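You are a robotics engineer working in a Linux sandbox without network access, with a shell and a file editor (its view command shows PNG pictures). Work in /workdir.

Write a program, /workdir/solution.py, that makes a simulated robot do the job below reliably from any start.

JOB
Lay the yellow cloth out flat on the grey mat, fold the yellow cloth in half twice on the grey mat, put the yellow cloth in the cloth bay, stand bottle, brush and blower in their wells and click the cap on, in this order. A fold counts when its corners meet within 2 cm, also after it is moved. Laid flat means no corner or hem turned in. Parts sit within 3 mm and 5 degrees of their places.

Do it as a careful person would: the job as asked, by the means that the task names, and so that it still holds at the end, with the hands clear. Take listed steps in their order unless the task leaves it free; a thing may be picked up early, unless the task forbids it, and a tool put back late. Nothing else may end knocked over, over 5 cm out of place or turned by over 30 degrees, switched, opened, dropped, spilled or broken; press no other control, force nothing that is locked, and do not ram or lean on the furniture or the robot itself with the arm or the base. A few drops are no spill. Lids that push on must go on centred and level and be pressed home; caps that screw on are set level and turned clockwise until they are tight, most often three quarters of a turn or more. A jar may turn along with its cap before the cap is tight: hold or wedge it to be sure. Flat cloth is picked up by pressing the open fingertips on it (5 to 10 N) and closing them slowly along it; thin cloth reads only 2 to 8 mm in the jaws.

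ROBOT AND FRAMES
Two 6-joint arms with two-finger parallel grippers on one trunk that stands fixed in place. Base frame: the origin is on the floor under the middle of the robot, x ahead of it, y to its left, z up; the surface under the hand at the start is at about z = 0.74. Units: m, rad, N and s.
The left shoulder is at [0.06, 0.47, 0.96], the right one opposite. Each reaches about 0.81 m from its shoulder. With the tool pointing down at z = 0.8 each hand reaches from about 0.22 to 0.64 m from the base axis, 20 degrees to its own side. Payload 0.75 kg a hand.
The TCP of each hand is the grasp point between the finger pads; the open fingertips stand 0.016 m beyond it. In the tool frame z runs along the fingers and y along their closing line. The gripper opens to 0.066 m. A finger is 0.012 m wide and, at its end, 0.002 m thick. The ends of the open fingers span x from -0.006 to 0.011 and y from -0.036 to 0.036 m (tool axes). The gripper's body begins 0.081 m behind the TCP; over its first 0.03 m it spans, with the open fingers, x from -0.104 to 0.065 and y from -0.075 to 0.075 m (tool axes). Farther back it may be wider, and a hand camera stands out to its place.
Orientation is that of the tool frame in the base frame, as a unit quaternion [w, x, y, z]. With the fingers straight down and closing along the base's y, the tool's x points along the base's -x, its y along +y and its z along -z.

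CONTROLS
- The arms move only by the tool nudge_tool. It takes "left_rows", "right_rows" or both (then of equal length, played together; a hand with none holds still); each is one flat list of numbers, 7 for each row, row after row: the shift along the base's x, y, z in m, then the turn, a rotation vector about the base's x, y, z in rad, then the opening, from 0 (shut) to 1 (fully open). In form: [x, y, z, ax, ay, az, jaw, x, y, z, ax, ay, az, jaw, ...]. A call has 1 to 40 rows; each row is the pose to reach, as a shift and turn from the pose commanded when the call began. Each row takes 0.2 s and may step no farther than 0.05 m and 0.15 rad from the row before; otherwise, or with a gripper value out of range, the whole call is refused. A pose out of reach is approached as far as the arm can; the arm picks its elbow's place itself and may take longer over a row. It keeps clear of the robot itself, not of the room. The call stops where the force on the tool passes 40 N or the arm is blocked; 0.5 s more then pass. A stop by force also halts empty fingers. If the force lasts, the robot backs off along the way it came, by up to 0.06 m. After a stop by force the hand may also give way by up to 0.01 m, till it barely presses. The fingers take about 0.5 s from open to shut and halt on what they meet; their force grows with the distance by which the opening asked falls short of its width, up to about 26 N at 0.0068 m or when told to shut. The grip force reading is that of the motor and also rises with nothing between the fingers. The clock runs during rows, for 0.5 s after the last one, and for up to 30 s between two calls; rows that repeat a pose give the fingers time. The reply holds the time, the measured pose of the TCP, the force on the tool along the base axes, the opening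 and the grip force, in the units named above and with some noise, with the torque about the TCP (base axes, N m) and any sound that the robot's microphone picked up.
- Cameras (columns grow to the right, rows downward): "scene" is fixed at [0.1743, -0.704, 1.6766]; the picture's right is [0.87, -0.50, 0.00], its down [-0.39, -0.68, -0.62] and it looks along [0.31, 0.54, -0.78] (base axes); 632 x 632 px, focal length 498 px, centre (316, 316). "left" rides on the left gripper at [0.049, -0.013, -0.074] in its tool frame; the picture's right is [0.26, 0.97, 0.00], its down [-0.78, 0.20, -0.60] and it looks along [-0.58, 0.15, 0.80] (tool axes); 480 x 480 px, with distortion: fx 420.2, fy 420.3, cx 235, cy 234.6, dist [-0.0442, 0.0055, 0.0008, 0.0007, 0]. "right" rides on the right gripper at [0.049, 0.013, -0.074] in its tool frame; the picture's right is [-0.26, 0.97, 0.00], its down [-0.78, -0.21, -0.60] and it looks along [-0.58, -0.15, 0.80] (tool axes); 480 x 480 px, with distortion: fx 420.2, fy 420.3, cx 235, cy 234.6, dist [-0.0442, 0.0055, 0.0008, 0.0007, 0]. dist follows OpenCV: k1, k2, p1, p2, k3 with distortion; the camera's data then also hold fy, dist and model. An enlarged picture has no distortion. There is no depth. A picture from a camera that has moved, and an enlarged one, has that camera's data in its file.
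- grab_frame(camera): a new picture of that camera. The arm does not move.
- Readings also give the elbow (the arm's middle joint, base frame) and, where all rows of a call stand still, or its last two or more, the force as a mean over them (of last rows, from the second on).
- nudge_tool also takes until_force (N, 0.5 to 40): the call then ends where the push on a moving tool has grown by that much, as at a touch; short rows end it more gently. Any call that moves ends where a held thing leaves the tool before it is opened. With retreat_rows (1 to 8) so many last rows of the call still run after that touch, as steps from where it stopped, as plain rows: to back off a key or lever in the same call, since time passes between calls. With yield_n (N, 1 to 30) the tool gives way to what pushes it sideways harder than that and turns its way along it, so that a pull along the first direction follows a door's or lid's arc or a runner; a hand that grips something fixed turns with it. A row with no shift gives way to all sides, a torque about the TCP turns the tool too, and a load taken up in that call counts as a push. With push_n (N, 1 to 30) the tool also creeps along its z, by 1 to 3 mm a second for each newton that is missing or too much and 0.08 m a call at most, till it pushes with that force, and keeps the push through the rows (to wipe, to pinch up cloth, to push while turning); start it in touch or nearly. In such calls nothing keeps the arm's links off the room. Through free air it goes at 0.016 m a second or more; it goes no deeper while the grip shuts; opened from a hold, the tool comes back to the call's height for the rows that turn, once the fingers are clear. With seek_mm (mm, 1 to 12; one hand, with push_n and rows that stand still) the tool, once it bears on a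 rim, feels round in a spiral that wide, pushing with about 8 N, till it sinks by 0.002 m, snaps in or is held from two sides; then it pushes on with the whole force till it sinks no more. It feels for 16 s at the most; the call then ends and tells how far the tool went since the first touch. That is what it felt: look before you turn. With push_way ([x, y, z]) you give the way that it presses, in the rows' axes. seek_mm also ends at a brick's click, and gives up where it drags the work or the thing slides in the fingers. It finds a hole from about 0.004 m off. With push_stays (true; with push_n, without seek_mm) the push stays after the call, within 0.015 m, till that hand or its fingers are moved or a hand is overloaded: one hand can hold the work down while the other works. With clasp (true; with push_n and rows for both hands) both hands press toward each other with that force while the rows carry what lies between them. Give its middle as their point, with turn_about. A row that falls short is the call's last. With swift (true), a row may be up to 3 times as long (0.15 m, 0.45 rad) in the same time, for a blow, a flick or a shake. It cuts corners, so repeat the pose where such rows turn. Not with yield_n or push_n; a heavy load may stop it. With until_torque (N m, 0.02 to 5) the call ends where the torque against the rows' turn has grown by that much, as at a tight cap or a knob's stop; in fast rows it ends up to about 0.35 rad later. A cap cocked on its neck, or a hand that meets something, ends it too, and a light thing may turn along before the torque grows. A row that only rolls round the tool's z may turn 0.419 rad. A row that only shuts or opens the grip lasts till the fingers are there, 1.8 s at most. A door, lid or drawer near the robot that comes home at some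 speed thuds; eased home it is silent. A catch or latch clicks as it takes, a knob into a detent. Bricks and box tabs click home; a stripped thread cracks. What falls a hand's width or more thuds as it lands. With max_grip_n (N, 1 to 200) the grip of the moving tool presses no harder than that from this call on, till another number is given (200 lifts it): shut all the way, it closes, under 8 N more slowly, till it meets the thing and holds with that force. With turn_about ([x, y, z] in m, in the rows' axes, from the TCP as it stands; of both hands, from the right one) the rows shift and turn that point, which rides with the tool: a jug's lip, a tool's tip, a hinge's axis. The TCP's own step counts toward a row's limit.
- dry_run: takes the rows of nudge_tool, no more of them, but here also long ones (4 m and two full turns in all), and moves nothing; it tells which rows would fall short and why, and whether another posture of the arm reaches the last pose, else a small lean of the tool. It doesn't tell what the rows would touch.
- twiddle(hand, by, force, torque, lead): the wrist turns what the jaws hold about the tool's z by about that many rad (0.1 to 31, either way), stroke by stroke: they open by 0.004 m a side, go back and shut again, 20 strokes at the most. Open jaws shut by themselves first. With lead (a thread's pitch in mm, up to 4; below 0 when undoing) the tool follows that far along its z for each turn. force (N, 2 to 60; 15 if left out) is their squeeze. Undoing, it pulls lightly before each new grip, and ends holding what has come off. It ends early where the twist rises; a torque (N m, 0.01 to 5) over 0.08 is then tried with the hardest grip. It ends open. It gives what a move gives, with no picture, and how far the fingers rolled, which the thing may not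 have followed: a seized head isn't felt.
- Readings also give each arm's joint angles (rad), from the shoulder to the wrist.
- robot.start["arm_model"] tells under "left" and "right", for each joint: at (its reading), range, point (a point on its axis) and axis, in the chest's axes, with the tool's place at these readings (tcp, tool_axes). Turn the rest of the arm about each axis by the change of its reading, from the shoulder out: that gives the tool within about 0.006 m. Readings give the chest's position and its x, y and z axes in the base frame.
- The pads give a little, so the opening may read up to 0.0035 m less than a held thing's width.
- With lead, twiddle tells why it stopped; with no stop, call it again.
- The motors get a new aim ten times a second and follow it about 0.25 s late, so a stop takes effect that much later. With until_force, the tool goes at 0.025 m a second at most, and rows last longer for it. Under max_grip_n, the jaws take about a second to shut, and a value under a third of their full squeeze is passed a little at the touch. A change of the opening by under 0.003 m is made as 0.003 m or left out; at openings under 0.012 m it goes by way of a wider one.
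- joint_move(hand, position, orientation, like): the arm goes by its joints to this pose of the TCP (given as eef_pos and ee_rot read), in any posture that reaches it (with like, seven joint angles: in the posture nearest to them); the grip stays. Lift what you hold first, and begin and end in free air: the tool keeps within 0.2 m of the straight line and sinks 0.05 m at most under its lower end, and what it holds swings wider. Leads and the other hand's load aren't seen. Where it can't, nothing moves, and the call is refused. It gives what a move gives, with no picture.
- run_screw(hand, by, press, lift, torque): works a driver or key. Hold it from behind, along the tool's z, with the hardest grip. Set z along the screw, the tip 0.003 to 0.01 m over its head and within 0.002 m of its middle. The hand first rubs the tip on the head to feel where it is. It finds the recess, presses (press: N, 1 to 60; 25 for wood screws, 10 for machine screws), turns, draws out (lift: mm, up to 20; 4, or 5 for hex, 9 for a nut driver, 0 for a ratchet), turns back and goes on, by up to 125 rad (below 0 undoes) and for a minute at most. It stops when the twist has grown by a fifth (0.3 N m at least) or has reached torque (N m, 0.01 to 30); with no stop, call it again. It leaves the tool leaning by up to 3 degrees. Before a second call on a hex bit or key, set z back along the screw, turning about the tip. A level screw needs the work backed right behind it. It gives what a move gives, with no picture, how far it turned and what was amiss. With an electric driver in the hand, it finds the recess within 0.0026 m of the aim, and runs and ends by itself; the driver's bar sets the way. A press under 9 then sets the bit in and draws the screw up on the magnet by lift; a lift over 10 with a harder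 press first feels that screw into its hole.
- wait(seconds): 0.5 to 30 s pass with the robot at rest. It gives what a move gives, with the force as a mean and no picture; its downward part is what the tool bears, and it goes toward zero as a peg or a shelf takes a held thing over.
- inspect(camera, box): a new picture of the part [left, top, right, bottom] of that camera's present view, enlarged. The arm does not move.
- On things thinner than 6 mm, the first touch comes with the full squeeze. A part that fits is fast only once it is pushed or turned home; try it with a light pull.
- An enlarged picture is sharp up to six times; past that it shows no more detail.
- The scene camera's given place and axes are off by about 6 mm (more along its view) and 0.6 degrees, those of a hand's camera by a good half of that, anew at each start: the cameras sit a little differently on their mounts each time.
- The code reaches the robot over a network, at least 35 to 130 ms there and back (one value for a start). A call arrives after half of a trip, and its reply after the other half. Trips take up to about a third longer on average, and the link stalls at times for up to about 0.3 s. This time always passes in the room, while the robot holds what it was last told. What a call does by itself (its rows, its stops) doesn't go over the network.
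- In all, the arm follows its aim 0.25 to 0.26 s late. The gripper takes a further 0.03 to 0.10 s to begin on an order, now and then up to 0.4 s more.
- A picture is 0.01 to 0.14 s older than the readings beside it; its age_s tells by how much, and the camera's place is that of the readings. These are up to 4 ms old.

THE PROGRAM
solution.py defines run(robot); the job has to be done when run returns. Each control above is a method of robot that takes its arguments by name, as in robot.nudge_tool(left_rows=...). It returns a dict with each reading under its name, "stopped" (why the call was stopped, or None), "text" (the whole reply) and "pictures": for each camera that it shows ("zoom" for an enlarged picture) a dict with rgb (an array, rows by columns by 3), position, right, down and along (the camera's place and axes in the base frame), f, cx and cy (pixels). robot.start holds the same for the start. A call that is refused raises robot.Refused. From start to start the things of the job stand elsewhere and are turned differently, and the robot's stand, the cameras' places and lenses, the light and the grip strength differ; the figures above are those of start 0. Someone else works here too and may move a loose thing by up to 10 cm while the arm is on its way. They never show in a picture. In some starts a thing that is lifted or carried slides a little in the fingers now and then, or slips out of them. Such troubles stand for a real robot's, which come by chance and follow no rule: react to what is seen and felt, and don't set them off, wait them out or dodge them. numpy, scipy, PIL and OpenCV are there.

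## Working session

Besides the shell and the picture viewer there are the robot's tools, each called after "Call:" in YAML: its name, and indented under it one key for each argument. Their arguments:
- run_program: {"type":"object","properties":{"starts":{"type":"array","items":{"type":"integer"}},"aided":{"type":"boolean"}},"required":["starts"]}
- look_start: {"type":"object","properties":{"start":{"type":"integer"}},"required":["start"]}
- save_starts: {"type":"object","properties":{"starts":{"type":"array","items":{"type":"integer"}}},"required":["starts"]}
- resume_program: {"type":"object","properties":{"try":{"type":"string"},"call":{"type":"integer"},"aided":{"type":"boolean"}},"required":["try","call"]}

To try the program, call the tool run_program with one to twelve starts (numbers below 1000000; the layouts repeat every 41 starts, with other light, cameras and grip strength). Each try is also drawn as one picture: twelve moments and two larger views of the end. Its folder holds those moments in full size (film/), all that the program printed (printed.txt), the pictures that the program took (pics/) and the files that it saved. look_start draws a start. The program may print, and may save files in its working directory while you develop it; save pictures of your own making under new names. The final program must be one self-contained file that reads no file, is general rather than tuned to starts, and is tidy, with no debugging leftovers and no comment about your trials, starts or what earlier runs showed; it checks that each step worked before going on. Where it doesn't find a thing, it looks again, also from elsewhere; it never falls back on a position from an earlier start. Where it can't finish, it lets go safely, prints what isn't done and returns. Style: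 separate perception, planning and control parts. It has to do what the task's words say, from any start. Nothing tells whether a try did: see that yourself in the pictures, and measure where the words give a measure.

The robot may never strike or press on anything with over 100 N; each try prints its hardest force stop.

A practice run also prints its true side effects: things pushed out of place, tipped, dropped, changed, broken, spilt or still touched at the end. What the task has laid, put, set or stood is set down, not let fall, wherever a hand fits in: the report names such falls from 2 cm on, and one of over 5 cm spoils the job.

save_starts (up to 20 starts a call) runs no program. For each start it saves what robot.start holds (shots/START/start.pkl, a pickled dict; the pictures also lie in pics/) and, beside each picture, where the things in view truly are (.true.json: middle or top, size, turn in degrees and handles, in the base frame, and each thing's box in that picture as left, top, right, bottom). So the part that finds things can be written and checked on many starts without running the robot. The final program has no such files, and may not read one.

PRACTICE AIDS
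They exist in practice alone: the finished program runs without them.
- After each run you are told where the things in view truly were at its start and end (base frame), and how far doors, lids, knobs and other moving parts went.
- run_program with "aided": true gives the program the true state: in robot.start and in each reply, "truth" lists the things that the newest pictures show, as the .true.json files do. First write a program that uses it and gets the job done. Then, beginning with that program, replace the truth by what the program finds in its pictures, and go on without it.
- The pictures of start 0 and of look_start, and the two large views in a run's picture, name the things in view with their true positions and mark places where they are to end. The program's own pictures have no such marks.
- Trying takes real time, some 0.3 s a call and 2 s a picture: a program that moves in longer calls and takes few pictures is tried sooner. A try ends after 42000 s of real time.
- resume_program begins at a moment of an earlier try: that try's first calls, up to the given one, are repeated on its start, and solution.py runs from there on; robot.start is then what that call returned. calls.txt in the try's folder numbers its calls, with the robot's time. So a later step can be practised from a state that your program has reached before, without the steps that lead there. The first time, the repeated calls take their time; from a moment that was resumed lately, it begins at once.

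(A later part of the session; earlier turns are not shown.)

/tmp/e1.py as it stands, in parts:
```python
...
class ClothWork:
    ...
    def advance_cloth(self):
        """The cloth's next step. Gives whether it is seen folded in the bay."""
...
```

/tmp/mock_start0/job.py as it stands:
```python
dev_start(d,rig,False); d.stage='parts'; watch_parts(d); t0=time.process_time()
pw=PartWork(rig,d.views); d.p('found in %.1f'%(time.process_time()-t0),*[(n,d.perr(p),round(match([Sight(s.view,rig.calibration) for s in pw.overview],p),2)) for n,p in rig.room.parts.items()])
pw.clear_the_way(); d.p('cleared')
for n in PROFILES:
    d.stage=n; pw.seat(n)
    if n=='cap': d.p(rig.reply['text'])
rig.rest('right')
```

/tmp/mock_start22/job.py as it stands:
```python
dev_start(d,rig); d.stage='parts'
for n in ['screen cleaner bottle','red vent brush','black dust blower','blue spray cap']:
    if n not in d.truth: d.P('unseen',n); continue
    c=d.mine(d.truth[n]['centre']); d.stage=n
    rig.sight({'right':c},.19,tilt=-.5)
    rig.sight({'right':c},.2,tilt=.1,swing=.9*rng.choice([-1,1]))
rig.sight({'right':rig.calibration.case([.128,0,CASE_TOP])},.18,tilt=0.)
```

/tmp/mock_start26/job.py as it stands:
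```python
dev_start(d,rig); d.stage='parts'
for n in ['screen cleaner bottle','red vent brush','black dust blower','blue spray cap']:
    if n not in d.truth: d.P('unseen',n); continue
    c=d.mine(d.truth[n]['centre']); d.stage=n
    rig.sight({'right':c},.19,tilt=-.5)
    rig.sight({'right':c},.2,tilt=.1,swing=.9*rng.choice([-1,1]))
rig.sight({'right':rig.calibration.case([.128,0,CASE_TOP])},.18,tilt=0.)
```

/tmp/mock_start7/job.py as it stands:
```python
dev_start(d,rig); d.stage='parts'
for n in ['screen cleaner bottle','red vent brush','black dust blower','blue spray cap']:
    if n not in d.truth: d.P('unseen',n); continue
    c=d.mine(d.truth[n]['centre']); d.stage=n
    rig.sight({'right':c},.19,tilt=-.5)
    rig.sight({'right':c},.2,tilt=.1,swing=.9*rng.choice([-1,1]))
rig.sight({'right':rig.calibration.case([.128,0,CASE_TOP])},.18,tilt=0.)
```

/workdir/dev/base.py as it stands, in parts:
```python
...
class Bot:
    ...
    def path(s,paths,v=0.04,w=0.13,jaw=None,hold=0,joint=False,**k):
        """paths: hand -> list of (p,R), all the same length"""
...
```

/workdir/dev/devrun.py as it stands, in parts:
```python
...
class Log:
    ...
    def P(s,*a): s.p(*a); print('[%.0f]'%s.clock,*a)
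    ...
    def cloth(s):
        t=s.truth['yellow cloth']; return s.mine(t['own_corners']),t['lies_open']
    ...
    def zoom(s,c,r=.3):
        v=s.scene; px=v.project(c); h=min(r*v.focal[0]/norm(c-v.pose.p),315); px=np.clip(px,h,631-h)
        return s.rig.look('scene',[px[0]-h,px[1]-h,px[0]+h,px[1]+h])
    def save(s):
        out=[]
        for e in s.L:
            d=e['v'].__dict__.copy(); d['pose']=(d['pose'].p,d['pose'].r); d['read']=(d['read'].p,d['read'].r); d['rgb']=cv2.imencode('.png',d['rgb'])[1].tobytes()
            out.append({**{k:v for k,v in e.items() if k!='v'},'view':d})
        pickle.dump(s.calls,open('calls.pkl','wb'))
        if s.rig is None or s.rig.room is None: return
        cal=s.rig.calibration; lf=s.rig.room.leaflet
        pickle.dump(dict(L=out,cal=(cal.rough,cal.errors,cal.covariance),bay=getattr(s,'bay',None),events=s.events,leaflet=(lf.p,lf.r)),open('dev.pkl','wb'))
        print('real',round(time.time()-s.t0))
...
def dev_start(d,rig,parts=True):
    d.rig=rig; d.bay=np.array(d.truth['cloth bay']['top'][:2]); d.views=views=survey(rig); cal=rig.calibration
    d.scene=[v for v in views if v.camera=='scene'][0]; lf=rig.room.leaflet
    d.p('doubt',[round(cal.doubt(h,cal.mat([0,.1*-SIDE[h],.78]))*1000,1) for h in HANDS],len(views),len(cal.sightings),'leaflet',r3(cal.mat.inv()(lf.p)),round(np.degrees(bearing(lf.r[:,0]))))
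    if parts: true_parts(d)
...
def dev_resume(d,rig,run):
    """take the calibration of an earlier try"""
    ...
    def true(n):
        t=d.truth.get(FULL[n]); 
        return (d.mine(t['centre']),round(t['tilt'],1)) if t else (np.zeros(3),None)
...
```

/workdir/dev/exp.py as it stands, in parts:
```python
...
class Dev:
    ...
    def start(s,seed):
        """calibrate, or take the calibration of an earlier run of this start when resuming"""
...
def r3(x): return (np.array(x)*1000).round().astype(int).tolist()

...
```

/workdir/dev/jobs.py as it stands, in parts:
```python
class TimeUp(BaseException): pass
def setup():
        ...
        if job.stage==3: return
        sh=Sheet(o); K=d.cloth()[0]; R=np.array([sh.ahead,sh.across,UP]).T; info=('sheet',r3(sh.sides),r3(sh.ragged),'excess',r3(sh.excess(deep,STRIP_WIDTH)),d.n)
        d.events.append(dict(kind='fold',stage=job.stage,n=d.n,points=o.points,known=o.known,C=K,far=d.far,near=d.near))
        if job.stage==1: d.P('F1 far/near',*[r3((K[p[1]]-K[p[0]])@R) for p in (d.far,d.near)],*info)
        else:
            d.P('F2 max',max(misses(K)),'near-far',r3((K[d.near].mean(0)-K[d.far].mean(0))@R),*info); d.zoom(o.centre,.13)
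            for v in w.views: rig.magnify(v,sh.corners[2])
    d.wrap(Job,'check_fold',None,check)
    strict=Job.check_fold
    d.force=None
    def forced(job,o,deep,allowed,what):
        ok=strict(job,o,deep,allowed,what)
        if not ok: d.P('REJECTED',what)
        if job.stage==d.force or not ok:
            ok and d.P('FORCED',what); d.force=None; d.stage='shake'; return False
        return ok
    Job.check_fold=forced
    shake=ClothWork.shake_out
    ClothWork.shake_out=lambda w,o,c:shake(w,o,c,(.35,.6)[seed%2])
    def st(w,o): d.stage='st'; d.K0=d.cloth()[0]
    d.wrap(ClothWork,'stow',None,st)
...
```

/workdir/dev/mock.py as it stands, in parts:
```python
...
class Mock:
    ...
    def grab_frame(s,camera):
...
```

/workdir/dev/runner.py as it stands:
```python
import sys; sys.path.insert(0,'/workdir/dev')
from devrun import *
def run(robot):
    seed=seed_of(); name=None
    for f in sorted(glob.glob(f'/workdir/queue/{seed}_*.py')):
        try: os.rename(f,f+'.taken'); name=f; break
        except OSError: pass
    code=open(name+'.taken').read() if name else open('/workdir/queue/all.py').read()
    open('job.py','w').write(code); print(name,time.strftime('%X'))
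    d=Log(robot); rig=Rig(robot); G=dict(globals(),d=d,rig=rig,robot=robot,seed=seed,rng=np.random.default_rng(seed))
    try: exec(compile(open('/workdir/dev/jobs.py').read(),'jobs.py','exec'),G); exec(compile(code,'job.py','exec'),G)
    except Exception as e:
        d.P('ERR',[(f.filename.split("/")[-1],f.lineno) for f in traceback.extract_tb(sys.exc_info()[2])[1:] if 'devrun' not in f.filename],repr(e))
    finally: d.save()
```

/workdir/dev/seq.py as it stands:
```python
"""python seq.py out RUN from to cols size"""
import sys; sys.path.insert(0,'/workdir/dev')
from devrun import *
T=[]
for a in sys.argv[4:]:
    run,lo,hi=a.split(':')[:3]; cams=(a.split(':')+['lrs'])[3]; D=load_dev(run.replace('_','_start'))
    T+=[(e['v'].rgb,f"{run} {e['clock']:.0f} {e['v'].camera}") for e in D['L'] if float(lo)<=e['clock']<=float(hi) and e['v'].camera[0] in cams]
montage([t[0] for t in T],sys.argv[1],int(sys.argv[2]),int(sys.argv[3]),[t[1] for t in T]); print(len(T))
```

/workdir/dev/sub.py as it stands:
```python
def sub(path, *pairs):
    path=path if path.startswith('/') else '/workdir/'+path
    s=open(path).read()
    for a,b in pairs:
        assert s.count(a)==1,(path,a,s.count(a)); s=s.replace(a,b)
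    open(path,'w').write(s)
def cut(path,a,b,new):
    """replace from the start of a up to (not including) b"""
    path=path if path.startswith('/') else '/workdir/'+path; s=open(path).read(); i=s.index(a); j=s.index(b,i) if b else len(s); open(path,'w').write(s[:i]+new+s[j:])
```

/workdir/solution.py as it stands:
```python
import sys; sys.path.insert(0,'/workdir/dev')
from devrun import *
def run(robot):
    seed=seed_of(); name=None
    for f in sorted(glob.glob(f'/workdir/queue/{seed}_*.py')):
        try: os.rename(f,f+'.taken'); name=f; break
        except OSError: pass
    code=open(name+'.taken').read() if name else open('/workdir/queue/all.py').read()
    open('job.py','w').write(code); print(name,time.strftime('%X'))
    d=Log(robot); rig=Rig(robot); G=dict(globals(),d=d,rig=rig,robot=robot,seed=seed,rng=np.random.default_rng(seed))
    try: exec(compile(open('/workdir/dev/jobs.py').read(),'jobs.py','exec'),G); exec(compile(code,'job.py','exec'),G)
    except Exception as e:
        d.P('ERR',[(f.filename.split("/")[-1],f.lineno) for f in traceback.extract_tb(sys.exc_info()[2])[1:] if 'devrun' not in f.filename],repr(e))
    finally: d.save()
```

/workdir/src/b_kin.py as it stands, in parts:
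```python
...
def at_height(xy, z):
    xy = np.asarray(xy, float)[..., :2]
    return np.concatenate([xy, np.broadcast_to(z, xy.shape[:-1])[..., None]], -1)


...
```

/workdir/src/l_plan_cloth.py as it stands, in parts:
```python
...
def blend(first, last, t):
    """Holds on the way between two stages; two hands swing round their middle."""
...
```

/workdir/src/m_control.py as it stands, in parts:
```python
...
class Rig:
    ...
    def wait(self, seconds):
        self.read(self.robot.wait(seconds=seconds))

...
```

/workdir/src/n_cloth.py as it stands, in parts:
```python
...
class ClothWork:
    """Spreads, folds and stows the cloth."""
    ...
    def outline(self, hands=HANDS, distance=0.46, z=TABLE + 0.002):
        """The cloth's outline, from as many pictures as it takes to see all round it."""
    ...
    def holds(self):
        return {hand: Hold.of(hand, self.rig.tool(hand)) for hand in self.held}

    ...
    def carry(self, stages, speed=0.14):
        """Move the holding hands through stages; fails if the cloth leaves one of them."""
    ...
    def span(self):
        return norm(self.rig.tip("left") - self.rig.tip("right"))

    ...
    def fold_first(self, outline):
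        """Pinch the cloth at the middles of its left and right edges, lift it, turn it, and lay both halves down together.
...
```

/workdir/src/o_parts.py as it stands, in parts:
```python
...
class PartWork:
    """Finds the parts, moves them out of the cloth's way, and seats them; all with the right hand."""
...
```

```bash
cd /workdir; grep -A16 "FLAT after" runs/062_start111/log.txt | cut -c1-330; echo; grep -A12 "FLAT after" runs/062_start88/log.txt | cut -c1-330
```

```text
[177 297] FLAT after 198 0.99 sides [314, 317, 311, 311] skew 0.3 z [1, 3, 10, 7] at [453, -141] 177
[180 304] overlap 0.62 237
[180 304] pinch {'l': ([446, 6, 740], (-1.54), (0.2), 0.55), 'r': ([456, -287, 740], (-1.54), (0.0), 0.55)}
[186 313] pinched {'l': (2, 142, [449, 1, 743], 0.0022), 'r': (1, 140, [458, -283, 742], 0.0024)} ([[603, -294, 744], [320, -303, 741], [307, 13, 744], [591, 23, 750]], 0.9)
[188 320] carried {'l': (3, 145, [302, 49, 920], 0.0022), 'r': (0, 135, [591, 49, 926], 0.0024)} ([[613, 66, 794], [610, 57, 789], [295, 43, 775], [297, 61, 776]], 0.12)
[189 321] hang {'l': (3, 146, [303, 49, 921], 0.0022), 'r': (0, 134, [591, 51, 925], 0.0024)} ([[613, 64, 794], [611, 55, 789], [296, 42, 775], [298, 66, 776]], 0.12)
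[191 325] carried {'l': (2, 110, [300, -126, 753], 0.0024), 'r': (1, 117, [593, -126, 748], 0.0024)} ([[603, -8, 749], [600, -9, 747], [286, -17, 743], [288, -8, 753]], 0.44)
[193 328] released ([[608, -15, 749], [605, -16, 747], [288, -16, 743], [290, -7, 752]], 0.47)
[199 336] outline area 0.49 ([[608, -15, 749], [605, -16, 747], [288, -16, 743], [290, -7, 752]], 0.47) [((0.77), 2, 128), ((1.0), 1, 157), ((1.0), 0, 9), ((0.51), 2, 5)]
[199 336]    sheet [317, 162, 319, 137] ragged 16 blunt [3, 1, 0, 5]
[199 336] F1 far/near [3, 1, 2] [2, 9, 9] sheet [317, 162, 319, 137] 16 excess 22 199
[199 336] check_fold raised Failed('the first fold is uneven')
[199 336] REJECTED the first fold
[213 360] scooped left [312, -18, 747] 0.0024 ([[608, -15, 749], [605, -16, 747], [297, -13, 749], [298, -3, 759]], 0.46)
[218 363] clamped: near-seen [[9, -7, 8], [10, 4, 18]] moved [[11, 6, 5], [10, 8, 6]] near-tip [[-16, 5, 1], [-15, 16, 11]] 0.0024
[218 363] pinch edge ([[608, -15, 749], [605, -16, 747], [299, -10, 748], [300, 1, 758]], 0.46)
[225 375] pinched {'l': (2, 16, [315, -14, 747], 0.0024), 'r': (2, 103, [313, -111, 742], 0.0038)} ([[609, -17, 749], [606, -19, 747], [299, -9, 749], [301, 2, 758]], 0.45)

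[176 247] FLAT after 178 0.98 sides [316, 317, 312, 315] skew 0.2 z [3, 1, 1, 9] at [486, -63] 176
[179 255] overlap 0.61 227
[179 255] pinch {'l': ([484, 84, 740], (-1.57), (0.1), 0.55), 'r': ([484, -209, 740], (-1.57), (0.0), 0.55)}
[184 262] pinched {'l': (3, 143, [485, 83, 743], 0.0022), 'r': (0, 142, [489, -205, 742], 0.0022)} ([[630, -222, 742], [346, -222, 743], [342, 95, 745], [627, 96, 741]], 0.89)
[186 269] carried {'l': (3, 146, [304, 50, 926], 0.0022), 'r': (0, 131, [592, 47, 924], 0.0022)} ([[616, 62, 796], [613, 56, 788], [297, 50, 778], [299, 64, 781]], 0.13)
[187 270] hang {'l': (3, 145, [304, 50, 926], 0.0022), 'r': (0, 132, [592, 48, 925], 0.0022)} ([[616, 61, 796], [613, 56, 788], [297, 48, 779], [299, 64, 782]], 0.13)
[189 274] carried {'l': (2, 129, [302, -128, 754], 0.0022), 'r': (0, 140, [595, -127, 744], 0.0022)} ([[605, 13, 747], [604, 14, 745], [289, 0, 741], [290, 2, 744]], 0.47)
[191 277] released ([[605, 13, 747], [604, 14, 745], [288, 0, 741], [290, 2, 744]], 0.5)
[197 285] outline area 0.51 ([[605, 13, 747], [604, 14, 745], [288, 0, 741], [290, 2, 744]], 0.5) [((0.95), 2, 153), ((1.0), 0, 157), ((0.89), 1, 4), ((1.0), 2, 3)]
[197 285]    sheet [322, 160, 311, 153] ragged 10 blunt [4, 2, 1, 0]
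[197 285] F1 far/near [1, -1, 2] [2, 2, 3] sheet [322, 160, 311, 153] 10 excess 14 197
[211 306] scooped left [312, -15, 747] 0.0024 ([[605, 13, 747], [605, 14, 745], [294, -3, 754], [295, 2, 759]], 0.48)
[216 310] clamped: near-seen [[3, -5, 13], [4, 0, 19]] moved [[6, -2, 12], [5, 1, 15]] near-tip [[-17, 13, 6], [-16, 18, 12]] 0.0024
```

```bash
cd /workdir; python - <<'E'
import json
for x in json.load(open('shots/0/pics/000_scene.true.json'))['things']:
    if 'cloth' in x['name']: print(x)
E
tail -30 runs/073_start184/printed.txt | cut -c1-400
```

```text
{'name': 'yellow cloth', 'centre': [0.488, 0.143, 0.76], 'corners': [[0.402, 0.215, 0.747], [0.524, 0.035, 0.741], [0.536, 0.032, 0.741], [0.519, 0.241, 0.741]], 'top_z': 0.8, 'own_corners': [[0.402, 0.215, 0.747], [0.42, 0.145, 0.741], [0.536, 0.032, 0.741], [0.519, 0.241, 0.741]], 'lies_open': 0.21}
{'name': 'cloth bay', 'top': [0.473, -0.47, 0.752], 'size': [0.196, 0.194], 'yaw': -90.0}
None 10:25:48
[352] FLAT after 280 1.0 sides [312, 315, 315, 316] skew -0.7 z [4, 3, 1, 4] at [452, -95] 218
[396] F1 far/near [-7, 22, 2] [-5, 8, 4] sheet [325, 164, 314, 134] 9 excess 19 240
[470] F2 max 30 near-far [3, 13, 4] sheet [161, 171, 155, 147] 8 excess 18 290
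[470] FORCED the second fold
the cloth: the cloth slipped out
[505] F2 max 31 near-far [4, 16, 6] sheet [163, 167, 152, 148] 11 excess 16 308
[542] BAY max 24 [66, 74, 756] outline [-85, -88] [87, 84] excess 9 337
[574] sits bottle True true [-1.1, 1.0, -0.2] 0
[605] sits brush True true [-1.2, -1.0, 0.0] 0
[636] sits blower True true [-1.0, -1.3, 0.0] 0
seating the cap: the cap is no longer there
[707] sits cap True true [-0.4, 1.1, -1.2] 0
[707] DONE []
real 4527
```

```bash
cd /workdir/dev; python seq.py /tmp/a.png 3 600 062_111:300:340
```

```text
6
```

View /tmp/a.png

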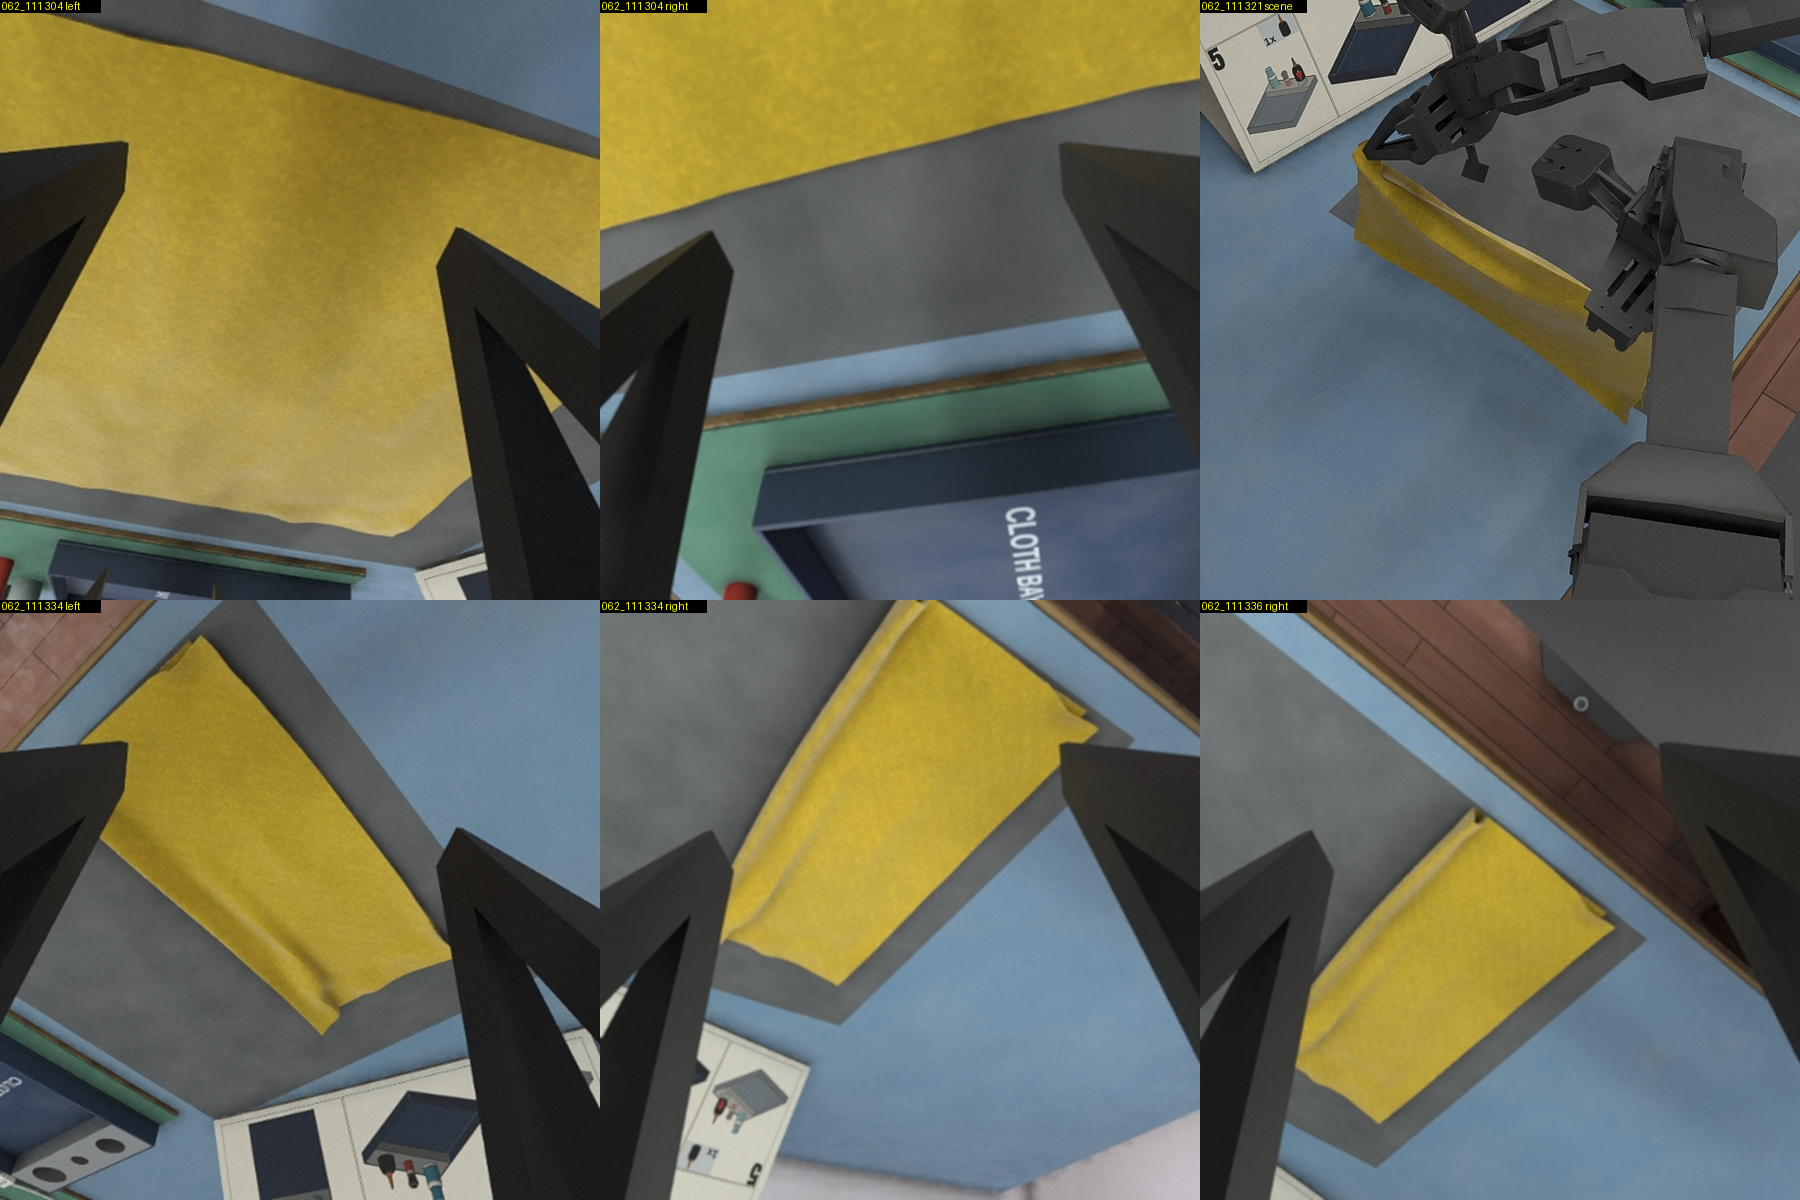

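```bash
cd /workdir; grep -h "LEFTWARD, 0.14" src*/n_cloth.py; for r in $(ls runs | cut -d_ -f1 | sort -u); do f=$(ls -d runs/${r}_* | head -1); n=$(ls -d runs/${r}_* | wc -l); echo "$r n=$n $(cat runs/${r}_*/job.py 2>/dev/null | grep -h -i -E "fullness|lay\(|lay_stages|fold_first|F1" | head -2 | cut -c1-170 | tr '\n' '|')"; done | grep -i -E "lay|fold|F1|full"; ls dev
```

```text
        self.lay(ends, -LEFTWARD, 0.142, 0.175, 0.45, 1.8)
        self.lay(ends, -LEFTWARD, 0.142, 0.175, 0.45, 1.8)
        self.lay(ends, -LEFTWARD, 0.142, 0.175, 0.45, 1.8)
        self.lay(ends, -LEFTWARD, 0.142, 0.175, self.trail, 1.8)
        self.lay(ends, -LEFTWARD, 0.142, 0.175, 0.45, 1.8)
        self.lay(ends, -LEFTWARD, 0.142, 0.175, 0.45, 1.8)
        self.lay(ends, -LEFTWARD, 0.142, 0.175, 0.45, 1.8)
        self.lay(ends, -LEFTWARD, 0.142, 0.175, 0.45, 1.8)
        self.lay(ends, -LEFTWARD, 0.142, 0.175, 0.45, 1.8)
021 n=1 begin(2); o=f1(); o=f2(o); st(o)|
022 n=1 begin(2); w.v2.update(inset=(.018,.012),jaw=(1.,.8)); w.v3.update(low=0); o=f1(); o=f2(o); st(o)|
023 n=1 begin(2); o=f1(); o=f2(o); st(o)|
029 n=12     o=f1(o); o=f2(o); o=st(o)|    o=f1(o); o=f2(o); o=st(o)|
047 n=12 w.fullness=[1.0,1.25,1.6][k%3]; w.plough_lean=[0,.04][k//3%2]; w.lead=[-.003,0.][k%2]|d.P('cfg',w.fullness,w.plough_lean)|
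048 n=12 w.fullness=1.25; w.plough_lean=.02; w.lead=-.0055; w.high=[.008,.014][k%2]; w.beyond=-.004; w.wider=-.003|    r=guarded(f1,o)|
049 n=12     r=guarded(f1,o)|    r=guarded(f1,o)|
050 n=1 o=flat(9999); o,e=f1(o); o,e=f2(o,True); st(o)|
051 n=12 r=o and guarded(f1,o)|r=o and guarded(f1,o)|
056 n=1 S=lay_stages({'right':end},way,L,L+.01,.3,1.6); top=S[0]['right']|
057 n=1 hang_lay()|
058 n=1 hang_lay()|
059 n=1 over_lay()|
__pycache__
base.py
baypics.py
cal_16.pkl
cal_2.pkl
cal_20.pkl
cal_24.pkl
cal_3.pkl
cal_38.pkl
cal_7.pkl
cal_9.pkl
corners.py
corners2.py
devrun.py
dogear.py
dogear2.py
down.pkl
ears.py
edges.py
exp.py
f1num.py
f1reg.py
f1stage.py
f1tab.py
f2pics.py
f2tab.py
first.py
first2.py
fits.pkl
hangnum.py
hangs.py
heap3.py
heap4.py
heap5.py
heap6.py
heaps.py
heaps2.py
job029.py
jobs.py
jobs_old.py
late.py
late2.py
lays.py
lib.py
m1.png
m2.png
mock.py
montage.py
onmat.py
pdata.py
pics.py
runner.py
seq.py
sheet.py
shots.py
show.py
story.py
stow.py
sttab.py
sub.py
summ.py
swing.py
t_c.py
t_cal.py
t_cloth.py
t_down.py
t_down2.py
t_down3.py
t_down4.py
t_ears2.py
t_ears3.py
t_f1.py
t_f2.py
t_find.py
t_fing.py
t_first.py
t_fit.py
t_fix.py
t_geo.py
t_hand.py
t_hand2.py
t_hand3.py
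t_held.py
t_kin.py
t_kin2.py
t_kin3.py
t_lay.py
t_ov.py
t_p2.py
t_pair.py
t_parts.py
t_pplan.py
t_reach.py
t_rel.py
t_sag.py
t_servo.py
t_sits.py
t_skew.py
t_sq.py
t_st.py
t_tidy.py
t_tidy2.py
tops.py
vis.py
vv.py
way.py
```

```bash
cd /workdir; grep -H "FLAT after" runs/0{52,53,62,67,73}_*/log.txt | sed 's/runs\///; s/\/log.txt:/ /' | sort -t' ' -k3 -n | cut -c1-150 | head -24; ls runs/*/dev.pkl | cut -d/ -f2 | tr '\n' ' '; sed -n 1,6p runs/062_start111/calls.txt; grep -n "" runs/062_start111/calls.txt | sed -n 168,182p | cut -c1-100
```

```text
067_start137 [125 196] FLAT after 164 0.98 sides [309, 318, 313, 310] skew -0.2 z [10, 1, 1, 5] at [466, -92] 125
073_start188 [126 216] FLAT after 183 0.98 sides [306, 317, 310, 311] skew -1.1 z [1, 4, 10, 8] at [476, -61] 126
053_start65 [155 223] FLAT after 191 0.99 sides [314, 316, 311, 316] skew 0.1 z [1, 5, 9, 5] at [481, -58] 155
067_start125 [140 223] FLAT after 155 0.98 sides [309, 316, 312, 311] skew -0.2 z [3, 9, 12, 6] at [465, -101] 140
073_start178 [138 224] FLAT after 191 0.99 sides [315, 318, 314, 312] skew 1.1 z [1, 7, 3, 6] at [465, -85] 138
067_start142 [148 236] FLAT after 169 0.98 sides [310, 316, 315, 310] skew -0.1 z [5, 7, 1, 6] at [466, -98] 148
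062_start88 [176 247] FLAT after 178 0.98 sides [316, 317, 312, 315] skew 0.2 z [3, 1, 1, 9] at [486, -63] 176
073_start190 [158 251] FLAT after 184 0.99 sides [317, 316, 308, 315] skew 0.0 z [1, 7, 15, 6] at [420, -139] 158
052_start3 [173 254] FLAT after 186 0.99 sides [315, 317, 313, 315] skew 0.9 z [2, 3, 1, 10] at [466, -64] 173
052_start33 [199 254] FLAT after 186 0.98 sides [317, 317, 312, 313] skew 1.1 z [1, 6, 8, 6] at [462, -88] 199
067_start147 [193 254] FLAT after 222 0.98 sides [314, 314, 313, 314] skew 1.2 z [1, 8, 9, 4] at [476, -57] 193
067_start127 [167 256] FLAT after 193 0.98 sides [316, 315, 313, 314] skew 0.5 z [1, 5, 7, 7] at [463, -92] 167
062_start85 [165 257] FLAT after 192 0.99 sides [303, 316, 314, 301] skew -1.3 z [1, 9, 1, 7] at [474, -52] 165
062_start119 [151 258] FLAT after 193 0.97 sides [311, 315, 313, 308] skew 0.4 z [5, 2, 1, 8] at [423, -147] 151
062_start83 [171 259] FLAT after 193 0.98 sides [317, 315, 308, 313] skew 0.9 z [7, 1, 1, 5] at [462, -88] 171
062_start102 [159 264] FLAT after 198 0.97 sides [308, 308, 307, 312] skew 1.4 z [5, 18, 10, 6] at [450, -96] 159
067_start160 [161 269] FLAT after 203 1.0 sides [317, 318, 314, 314] skew 0.4 z [1, 1, 1, 6] at [425, -141] 161
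053_start59 [167 270] FLAT after 192 0.99 sides [315, 317, 313, 313] skew 0.9 z [1, 7, 1, 5] at [465, -85] 167
053_start73 [172 270] FLAT after 202 0.97 sides [310, 312, 305, 310] skew 0.1 z [1, 5, 16, 9] at [420, -54] 172
067_start135 [194 274] FLAT after 241 1.0 sides [315, 318, 315, 313] skew 0.8 z [1, 5, 6, 3] at [467, -98] 194
073_start195 [173 282] FLAT after 216 0.97 sides [314, 316, 314, 305] skew 0.2 z [1, 1, 1, 8] at [462, -139] 173
052_start0 [207 292] FLAT after 195 0.99 sides [316, 317, 312, 315] skew 0.6 z [1, 8, 7, 6] at [460, -97] 207
062_start111 [177 297] FLAT after 198 0.99 sides [314, 317, 311, 311] skew 0.3 z [1, 3, 10, 7] at [453, -141] 177
062_start121 [188 297] FLAT after 231 1.0 sides [314, 317, 314, 311] skew 0.7 z [1, 7, 5, 4] at [394, -143] 188
019_start10 019_start11 019_start13 019_start16 019_start19 019_start2 019_start24 019_start3 019_start32 019_start36 019_start37 019_start7 020_start10 020_start11 020_start13 020_start16 020_start19 020_start2 020_start24 020_start3 020_start32 020_start36 020_start37 020_start7 021_start2 022_start2 023_start2 024_start2 025_start2 026_start2 027_start2 028_start2 029_start10 029_start11 029_start13 029_start16 029_start19 029_start2 029_start24 029_start3 029_start32 029_start36 029_start37 029_start7 030_start2 031_start2 032_start2 033_start2 034_start2 035_start2 036_start2 037_start2 038_start2 039_start2 040_start2 041_start2 042_start2 043_start2 044_start0 044_start1 044_start15 044_start22 044_start26 044_start27 044_start30 044_start31 044_start35 044_start4 044_start5 044_start8 045_start0 045_start1 045_start15 045_start16 045_start2 045_start22 045_start24 045_start26 045_start28 045_start35 045_start4 045_start8 046_start1 046_start12 046_start14 046_start18 046_start22 046_start24 046_start26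 046_start29 046_start31 046_start34 046_start40 046_start5 047_start1 047_start15 047_start17 047_start21 047_start23 047_start25 047_start27 047_start3 047_start33 047_start39 047_start6 047_start9 048_start0 048_start10 048_start11 048_start12 048_start13 048_start14 048_start16 048_start2 048_start4 048_start5 048_start7 048_start8 049_start0 049_start10 049_start11 049_start12 049_start13 049_start14 049_start16 049_start2 049_start4 049_start5 049_start7 049_start8 050_start3 051_start18 051_start19 051_start20 051_start22 051_start24 051_start26 051_start28 051_start29 051_start30 051_start31 051_start32 051_start34 052_start17 052_start22 052_start3 053_start73 055_start72 056_start72 057_start72 058_start72 059_start72 060_start72 061_start72 062_start111 062_start119 062_start121 062_start82 066_start102 066_start111 066_start130 066_start131 066_start132 066_start133 066_start134 066_start84 067_start144 067_start157 068_start48 069_start48 070_start48 071_start48 072_start48 1 4.3 s nudge_tool
2 4.4 s grab_frame
3 4.6 s grab_frame
4 7.7 s nudge_tool
5 7.7 s grab_frame
6 12.6 s nudge_tool
168:168 291.6 s grab_frame
169:169 293.6 s nudge_tool
170:170 293.7 s grab_frame
171:171 296.7 s nudge_tool
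172:172 296.7 s grab_frame
173:173 297.4 s grab_frame
174:174 297.5 s inspect
175:175 297.7 s inspect
176:176 297.8 s inspect
177:177 297.9 s inspect
178:178 304.3 s nudge_tool
179:179 304.4 s grab_frame
180:180 304.5 s grab_frame
181:181 306.0 s nudge_tool
182:182 307.0 s nudge_tool
```

```bash
cd /workdir; sed -n 114,128p runs/073_start188/calls.txt | tr '\n' ';'; echo; cat dev/exp.py | head -60; cat dev/sub.py; cat dev/mock.py | head -50
```

```text
114 213.9 s grab_frame;115 216.2 s nudge_tool;116 216.3 s grab_frame;117 216.5 s grab_frame;118 217.4 s grab_frame;119 217.6 s inspect;120 217.7 s inspect;121 217.8 s inspect;122 217.9 s inspect;123 218.1 s inspect;124 218.2 s inspect;125 218.3 s inspect;126 218.5 s inspect;127 223.8 s nudge_tool;128 223.9 s grab_frame;
"""helpers for experiments"""
import sys,time; sys.path.insert(0,'/workdir/dev')
from lib import *
from PIL import Image
class Dev:
    def __init__(s,robot,state=None):
        s.robot=robot; s.rig=Rig(robot); s.log=[]; s.t0=time.time(); s.f=open('log.txt','w'); s.truth={}
        s.note(robot.start); s.robot_start=robot.start
        for n in ('nudge_tool','wait','grab_frame','inspect'):
            def wrapf(f):
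                def g(**k):
                    r=f(**k); s.note(r); return r
                return g
            try: setattr(robot,n,wrapf(getattr(robot,n)))
            except Exception as e: print('cannot wrap',e)
    def note(s,r):
        for t in r.get('truth') or []: s.truth[t['name']]=t
        if r.get('stopped'): s.p('STOP',r['stopped'])
    def p(s,*a):
        print('[%.0f]'%s.rig.reply.get('clock',0),*a)
    def mine(s,p):
        c=s.rig.calibration; return c.case(np.array(p)-np.r_[s.bay,0])
    def cloth(s):
        t=s.truth['yellow cloth']; return s.mine(t['own_corners']),t['lies_open']
    def look(s,cam,tag='',box=None,cal=False):
        v=s.rig.look(cam,box)
        if cal: s.rig.calibration.add(v)
        s.log.append(dict(tag=tag,view=v.__dict__.copy(),truth=dict(s.truth))); s.log[-1]['view']['pose']=(v.pose.p,v.pose.r); s.log[-1]['view']['read']=(v.read.p,v.read.r)
        return v
    def zoom(s,tag,c=None,r=.33):
        v=s.scene; c=np.array([.45,.03,.85]) if c is None else c
        px=v.project(c); h=r*v.focal[0]/norm(c-v.pose.p); h=min(h,315); px=np.clip(px,h,631-h)
        return s.look('scene',tag,[px[0]-h,px[1]-h,px[0]+h,px[1]+h])
    def save(s,cols=4,size=400):
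        pickle.dump(s.log,open('log.pkl','wb'))
        L=[e for e in s.log if e['tag']]
        if L: montage([e['view']['rgb'] for e in L],'m.png',cols,size,[e['tag'] for e in L])
        print('real',round(time.time()-s.t0))
    def start(s,seed):
        """calibrate, or take the calibration of an earlier run of this start when resuming"""
        rig=s.rig; robot=s.robot; fn=f'/workdir/dev/cal_{seed}.pkl' if not os.environ.get('MOCK') else '/tmp/cal.pkl'
        if 'scene' in robot.start.get('pictures',{}) and robot.start.get('clock',1)==0:
            V={c:rig.view(c,p) for c,p in robot.start['pictures'].items()}
            cal=rig.calibration=Calibration(*find_fixtures(list(V.values()),{h:rig.arm(h) for h in HANDS})); rig.room=Room(cal)
            cal.add(V['scene']); s.scene=V['scene']; s.bay=np.array(s.truth['cloth bay']['top'][:2])
            for h in HANDS: cal.add_fingers(V[h]); cal.add(V[h])
            for R,L in [((-.05,0,0,-.5,0,.42),(0,.12,0,-.3,0,.42)),((-.1,.15,.5,-.1,.3,.36),(.0,.1,.5,.2,-.5,.33)),((0,0,-.7,0,-.3,.3),(-.05,.1,-.5,.1,.6,.3))]:
                g={'right':s.vp('right',cal.case([R[0],R[1],TABLE]),*R[2:]),'left':s.vp('left',cal.mat([L[0],L[1],TABLE]),*L[2:])}
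                g={h:q for h,q in g.items() if q is not None}
                rig.travel(g,hold=1)
                for h in g: s.look(h,'',cal=True)
            s.p('doubt',[round(cal.doubt(h,cal.mat([0,.1*-SIDE[h],.78]))*1000,1) for h in HANDS])
            pickle.dump((cal.rough,cal.errors,cal.covariance,s.bay,robot.start['pictures']['scene'],robot.start['pictures']['scene']['position']),open(fn,'wb'))
        else:
            rough,err,cov,s.bay,pic,_=pickle.load(open(fn,'rb'))
            cal=rig.calibration=Calibration(rough[:3],rough[3:]); cal.adopt(err); cal.covariance=cov; rig.room=Room(cal); s.scene=rig.view('scene',pic)
            for h in HANDS:
                if robot.start[h+'_grasp_force']>5: rig.jaw[h]=0.
    def vp(s,hand,target,swing,tilt,roll,dist):
        rig=s.rig
def sub(path, *pairs):
    path=path if path.startswith('/') else '/workdir/'+path
    s=open(path).read()
    for a,b in pairs:
        assert s.count(a)==1,(path,a,s.count(a)); s=s.replace(a,b)
    open(path,'w').write(s)
def cut(path,a,b,new):
    """replace from the start of a up to (not including) b"""
    path=path if path.startswith('/') else '/workdir/'+path; s=open(path).read(); i=s.index(a); j=s.index(b,i) if b else len(s); open(path,'w').write(s[:i]+new+s[j:])
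"""kinematic stand-in for the robot: python mock.py START [file]"""
import sys,os,runpy; from copy import deepcopy; sys.path.insert(0,'/workdir/dev')
from lib import *
class Mock:
    class Refused(Exception): pass
    def __init__(s,seed):
        s.start=pickle.load(open(f'/workdir/shots/{seed}/start.pkl','rb')); V,s.T=shot(seed)
        s.start['truth']=list(s.T.values()); s.r={k:v for k,v in s.start.items() if k!='pictures'}
        s.q=rd_joints(s.start); s.held={}; s.t=0; s.n=0
        for h in HANDS: s.r[h+'_opening']=.066
    def reply(s,pics=None):
        r=dict(s.r); r['clock']=s.t; r['stopped']=None; r['pictures']=pics or {}; r['truth']=deepcopy(list(s.T.values())); s.n+=1
        for h in HANDS:
            q=s.q[h]*[SIDE[h],1,1,SIDE[h],1,SIDE[h]]; r[h+'_joint angles']=list(np.insert(q,2,0))
        return r
    def nudge_tool(s,**k):
        n=0
        for h in HANDS:
            if h+'_rows' not in k: continue
            rows=np.array(k[h+'_rows']).reshape(-1,7); assert 1<=len(rows)<=40; assert n in (0,len(rows)); n=len(rows)
            P0=forward(h,s.q[h]); last=P0
            for row in rows:
                P=Pose(P0.p+row[:3],rot_exp(row[3:6])@P0.r); g=last.gap(P); assert g[0]<=.0505 and g[1]<=.151,('row too long',g); last=P
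                q=inverse(h,P,s.q[h])
                if q is not None: s.q[h]=q
                else: print('mock: out of reach',h,P.p)
            C=s.T['yellow cloth']['own_corners']; tip=forward(h,s.q[h])(TIP)
            if rows[-1,6]<.02 and h not in s.held: s.held[h]=int(norm(np.array(C)-tip).argmin())
            if rows[-1,6]>.1: s.held.pop(h,None)
            if h in s.held: C[s.held[h]]=list(tip)
            s.r[h+'_opening']=max(.066*rows[-1,6],.003)
        s.t+=n*.2+.5
        return s.reply()
    def wait(s,seconds): s.t+=seconds; return s.reply()
    def grab_frame(s,camera):
        p=dict(s.start['pictures'][camera]); 
        if camera!='scene':
            P=forward(camera,s.q[camera])@CAMERA_MOUNT[camera]; p.update(position=P.p,right=P.r[:,0],down=P.r[:,1],along=P.r[:,2],rgb=p['rgb']*0+90)
            v=View(camera,p,s.q,None)
            if getattr(s,"rig",None): v.pose=s.rig.calibration.camera_pose(v)
            img=np.ascontiguousarray(p['rgb']); C=np.array(s.poly if getattr(s,'poly',None) is not None else s.T['yellow cloth']['own_corners']); C=at_height(C,TABLE); C=C[np.argsort([bearing(c-C.mean(0)) for c in C])]
            pts=np.vstack([np.linspace(a,b,12) for a,b in zip(C,np.roll(C,-1,0))]); fill(img,v.project(pts),(200,170,30)); p['rgb']=img
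        return s.reply({camera:p})
    def inspect(s,camera,box): return Mock.grab_frame(s,camera)
if __name__=='__main__':
    import traceback
    for seed in sys.argv[1].split(','):
        d=f'/tmp/mock_start{seed}'; os.makedirs(d,exist_ok=True); os.chdir(d); m=Mock(int(seed)); os.environ['MOCK']='1'
        print('== start',seed)
        try: runpy.run_path(sys.argv[2] if len(sys.argv)>2 else '/workdir/solution.py')['run'](m)
```

```bash
cd /workdir; python - <<'E'
import sys; sys.path.insert(0,'dev')
from sub import *
sub('dev/devrun.py',("cv2.imencode('.png',d['rgb'])","cv2.imencode('.jpg',d['rgb'],[cv2.IMWRITE_JPEG_QUALITY,95,cv2.IMWRITE_JPEG_SAMPLING_FACTOR,cv2.IMWRITE_JPEG_SAMPLING_FACTOR_444])"))
cut('dev/jobs.py',"    strict=Job.check_fold\n","    def st(w,o)","")
E
python -c "import cv2; print(cv2.__version__, cv2.IMWRITE_JPEG_SAMPLING_FACTOR_444)"
cat >> dev/jobs.py <<'E'
def resume_flat(run=None):
    """from flat cloth; without a run to take the calibration from, survey first"""
    global o,job,pw
    if run: dev_resume(d,rig,run)
    else:
        robot.start['pictures']={c:robot.grab_frame(camera=c)['pictures'][c] for c in ('scene',)+HANDS}; dev_start(d,rig,True)
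    setup(); d.stage='spread'; w.middle=at_height(d.cloth()[0].mean(0),TABLE); o=w.outline()
    job=Job(robot); job.rig=rig; job.cloth=w; job.parts=pw=PartWork.__new__(PartWork); pw.rig,pw.room,pw.calibration,pw.seated,pw.held=rig,rig.room,rig.calibration,[],None
def strip(what,zoom=True):
    K=d.cloth()[0]; out=[]
    for h in HANDS:
        T=rig.tip(h); k=np.argsort(np.abs(K[:,0]-T[0]))[:2]; k=k[np.argsort(d.C0[k,0])]; out+=[h[0],r3(T[2]-TABLE),r3(K[k[0]]-at_height(T,TABLE)),r3(K[k[1]]-K[k[0]])]
    d.P(what,*out,d.cloth()[1],r3(w.span()))
    if zoom: d.zoom(at_height((rig.tip('left')+rig.tip('right'))/2,TABLE)+.06*LEFTWARD,.2)
E
cat > queue/all.py <<'E'
resume_flat()
plain=ClothWork.lay
def trial(w,ends,way,*a):
    L=.142; T=[(0,.45,0,[(.175,L+.03),(.165,L),(.08,L/2),(0,0)]),
       (0,.45,0,[(.175,L+.03),(.17,L),(.1,L/2),(.03,0),(0,0)]),
       (0,.45,0,[(.175,L+.03),(.175,L),(.125,L/2),(.075,.01),(0,0)]),
       (.05,.45,0,[(.225,L+.03),(.22,L),(.135,L/2),(.05,0),(0,0)]),
       (.05,.8,0,[(.225,L+.03),(.22,L),(.135,L/2),(.05,0),(0,0)]),
       (.05,.45,.006,[(.225,L+.03),(.22,L),(.135,L/2),(.05,0),(0,0)]),
       (0,.45,.003,[(.175,L+.03),(.17,L),(.1,L/2),(.03,0),(0,0)])]
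    for k,(more,trail,wider,pts) in enumerate(T):
        S=[{h:e.at(e.tip+(more-back)*way+high*UP+SIDE[h]*wider/2*AHEAD,e.lean-trail*max(0,1-high/L)*way) for h,e in ends.items()} for back,high in pts]
        try:
            rising=blend(w.holds(),S[0],.15 if k==0 else .6)
            w.carry([{h:x.at(at_height(x.tip,S[0][h].tip[2])) for h,x in rising.items()},S[0]]); rig.wait(.8); strip('hang %d'%k,False)
            w.carry(S[1:],.11); strip('laid %d'%k)
        except Failed as e: d.P(k,e)
ClothWork.lay=trial
w.fold_first(o); ClothWork.lay=plain; strip('released')
job.stage=1; job.REFOLD_TIME=0
for _ in range(3): job.advance_cloth()
E
cp dev/runner.py solution.py
```

```text
4.12.0 1118481
```

Call:
resume_program:
  try: "073_start188"
  call: 115
  aided: true

```text
start 188: the program ran to its end; ended at 255 s after 25 calls; force stops 0; side effects: none; picture: runs/074_start188/film.png
truly, at the start (base frame, m): yellow cloth middle [0.468, 0.249, 0.759], its own corners [[0.349, 0.258, 0.747], [0.408, 0.193, 0.746], [0.59, 0.211, 0.745], [0.441, 0.353, 0.741]], 22% lying open; grey mat top [0.485, -0.07, 0.74], turned -90.0 degrees; cloth bay top [0.473, -0.42, 0.752], turned -90.0 degrees; screen cleaner bottle middle [0.3, -0.445, 0.799], turned 164.0 degrees; red vent brush middle [0.346, -0.46, 0.79], turned 88.0 degrees; black dust blower middle [0.326, -0.544, 0.798], turned 5.0 degrees; blue spray cap middle [0.339, -0.339, 0.762], turned 138.0 degrees; cleaning board middle [0.467, -0.42, 0.744], turned -90.0 degrees; blue cleaning case middle [0.502, -0.42, 0.762], turned -90.0 degrees
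truly, at the end (base frame, m): yellow cloth middle [0.475, -0.064, 0.742], its own corners [[0.638, -0.216, 0.744], [0.332, -0.224, 0.741], [0.312, 0.086, 0.748], [0.622, 0.101, 0.75]], 98% lying open; grey mat top [0.485, -0.07, 0.74], turned -90.0 degrees; cloth bay top [0.473, -0.42, 0.752], turned -90.0 degrees; screen cleaner bottle middle [0.3, -0.445, 0.799], turned 164.0 degrees; red vent brush middle [0.346, -0.46, 0.79], turned 88.0 degrees; black dust blower middle [0.326, -0.544, 0.798], turned 5.0 degrees; blue spray cap middle [0.339, -0.339, 0.762], turned 138.0 degrees; cleaning board middle [0.467, -0.42, 0.744], turned -90.0 degrees
None 13:27:09
[255] ERR [('job.py', 19), ('n_cloth.py', 413), ('l_plan_cloth.py', 72)] Failed('the cloth is out of reach')
real 100
```

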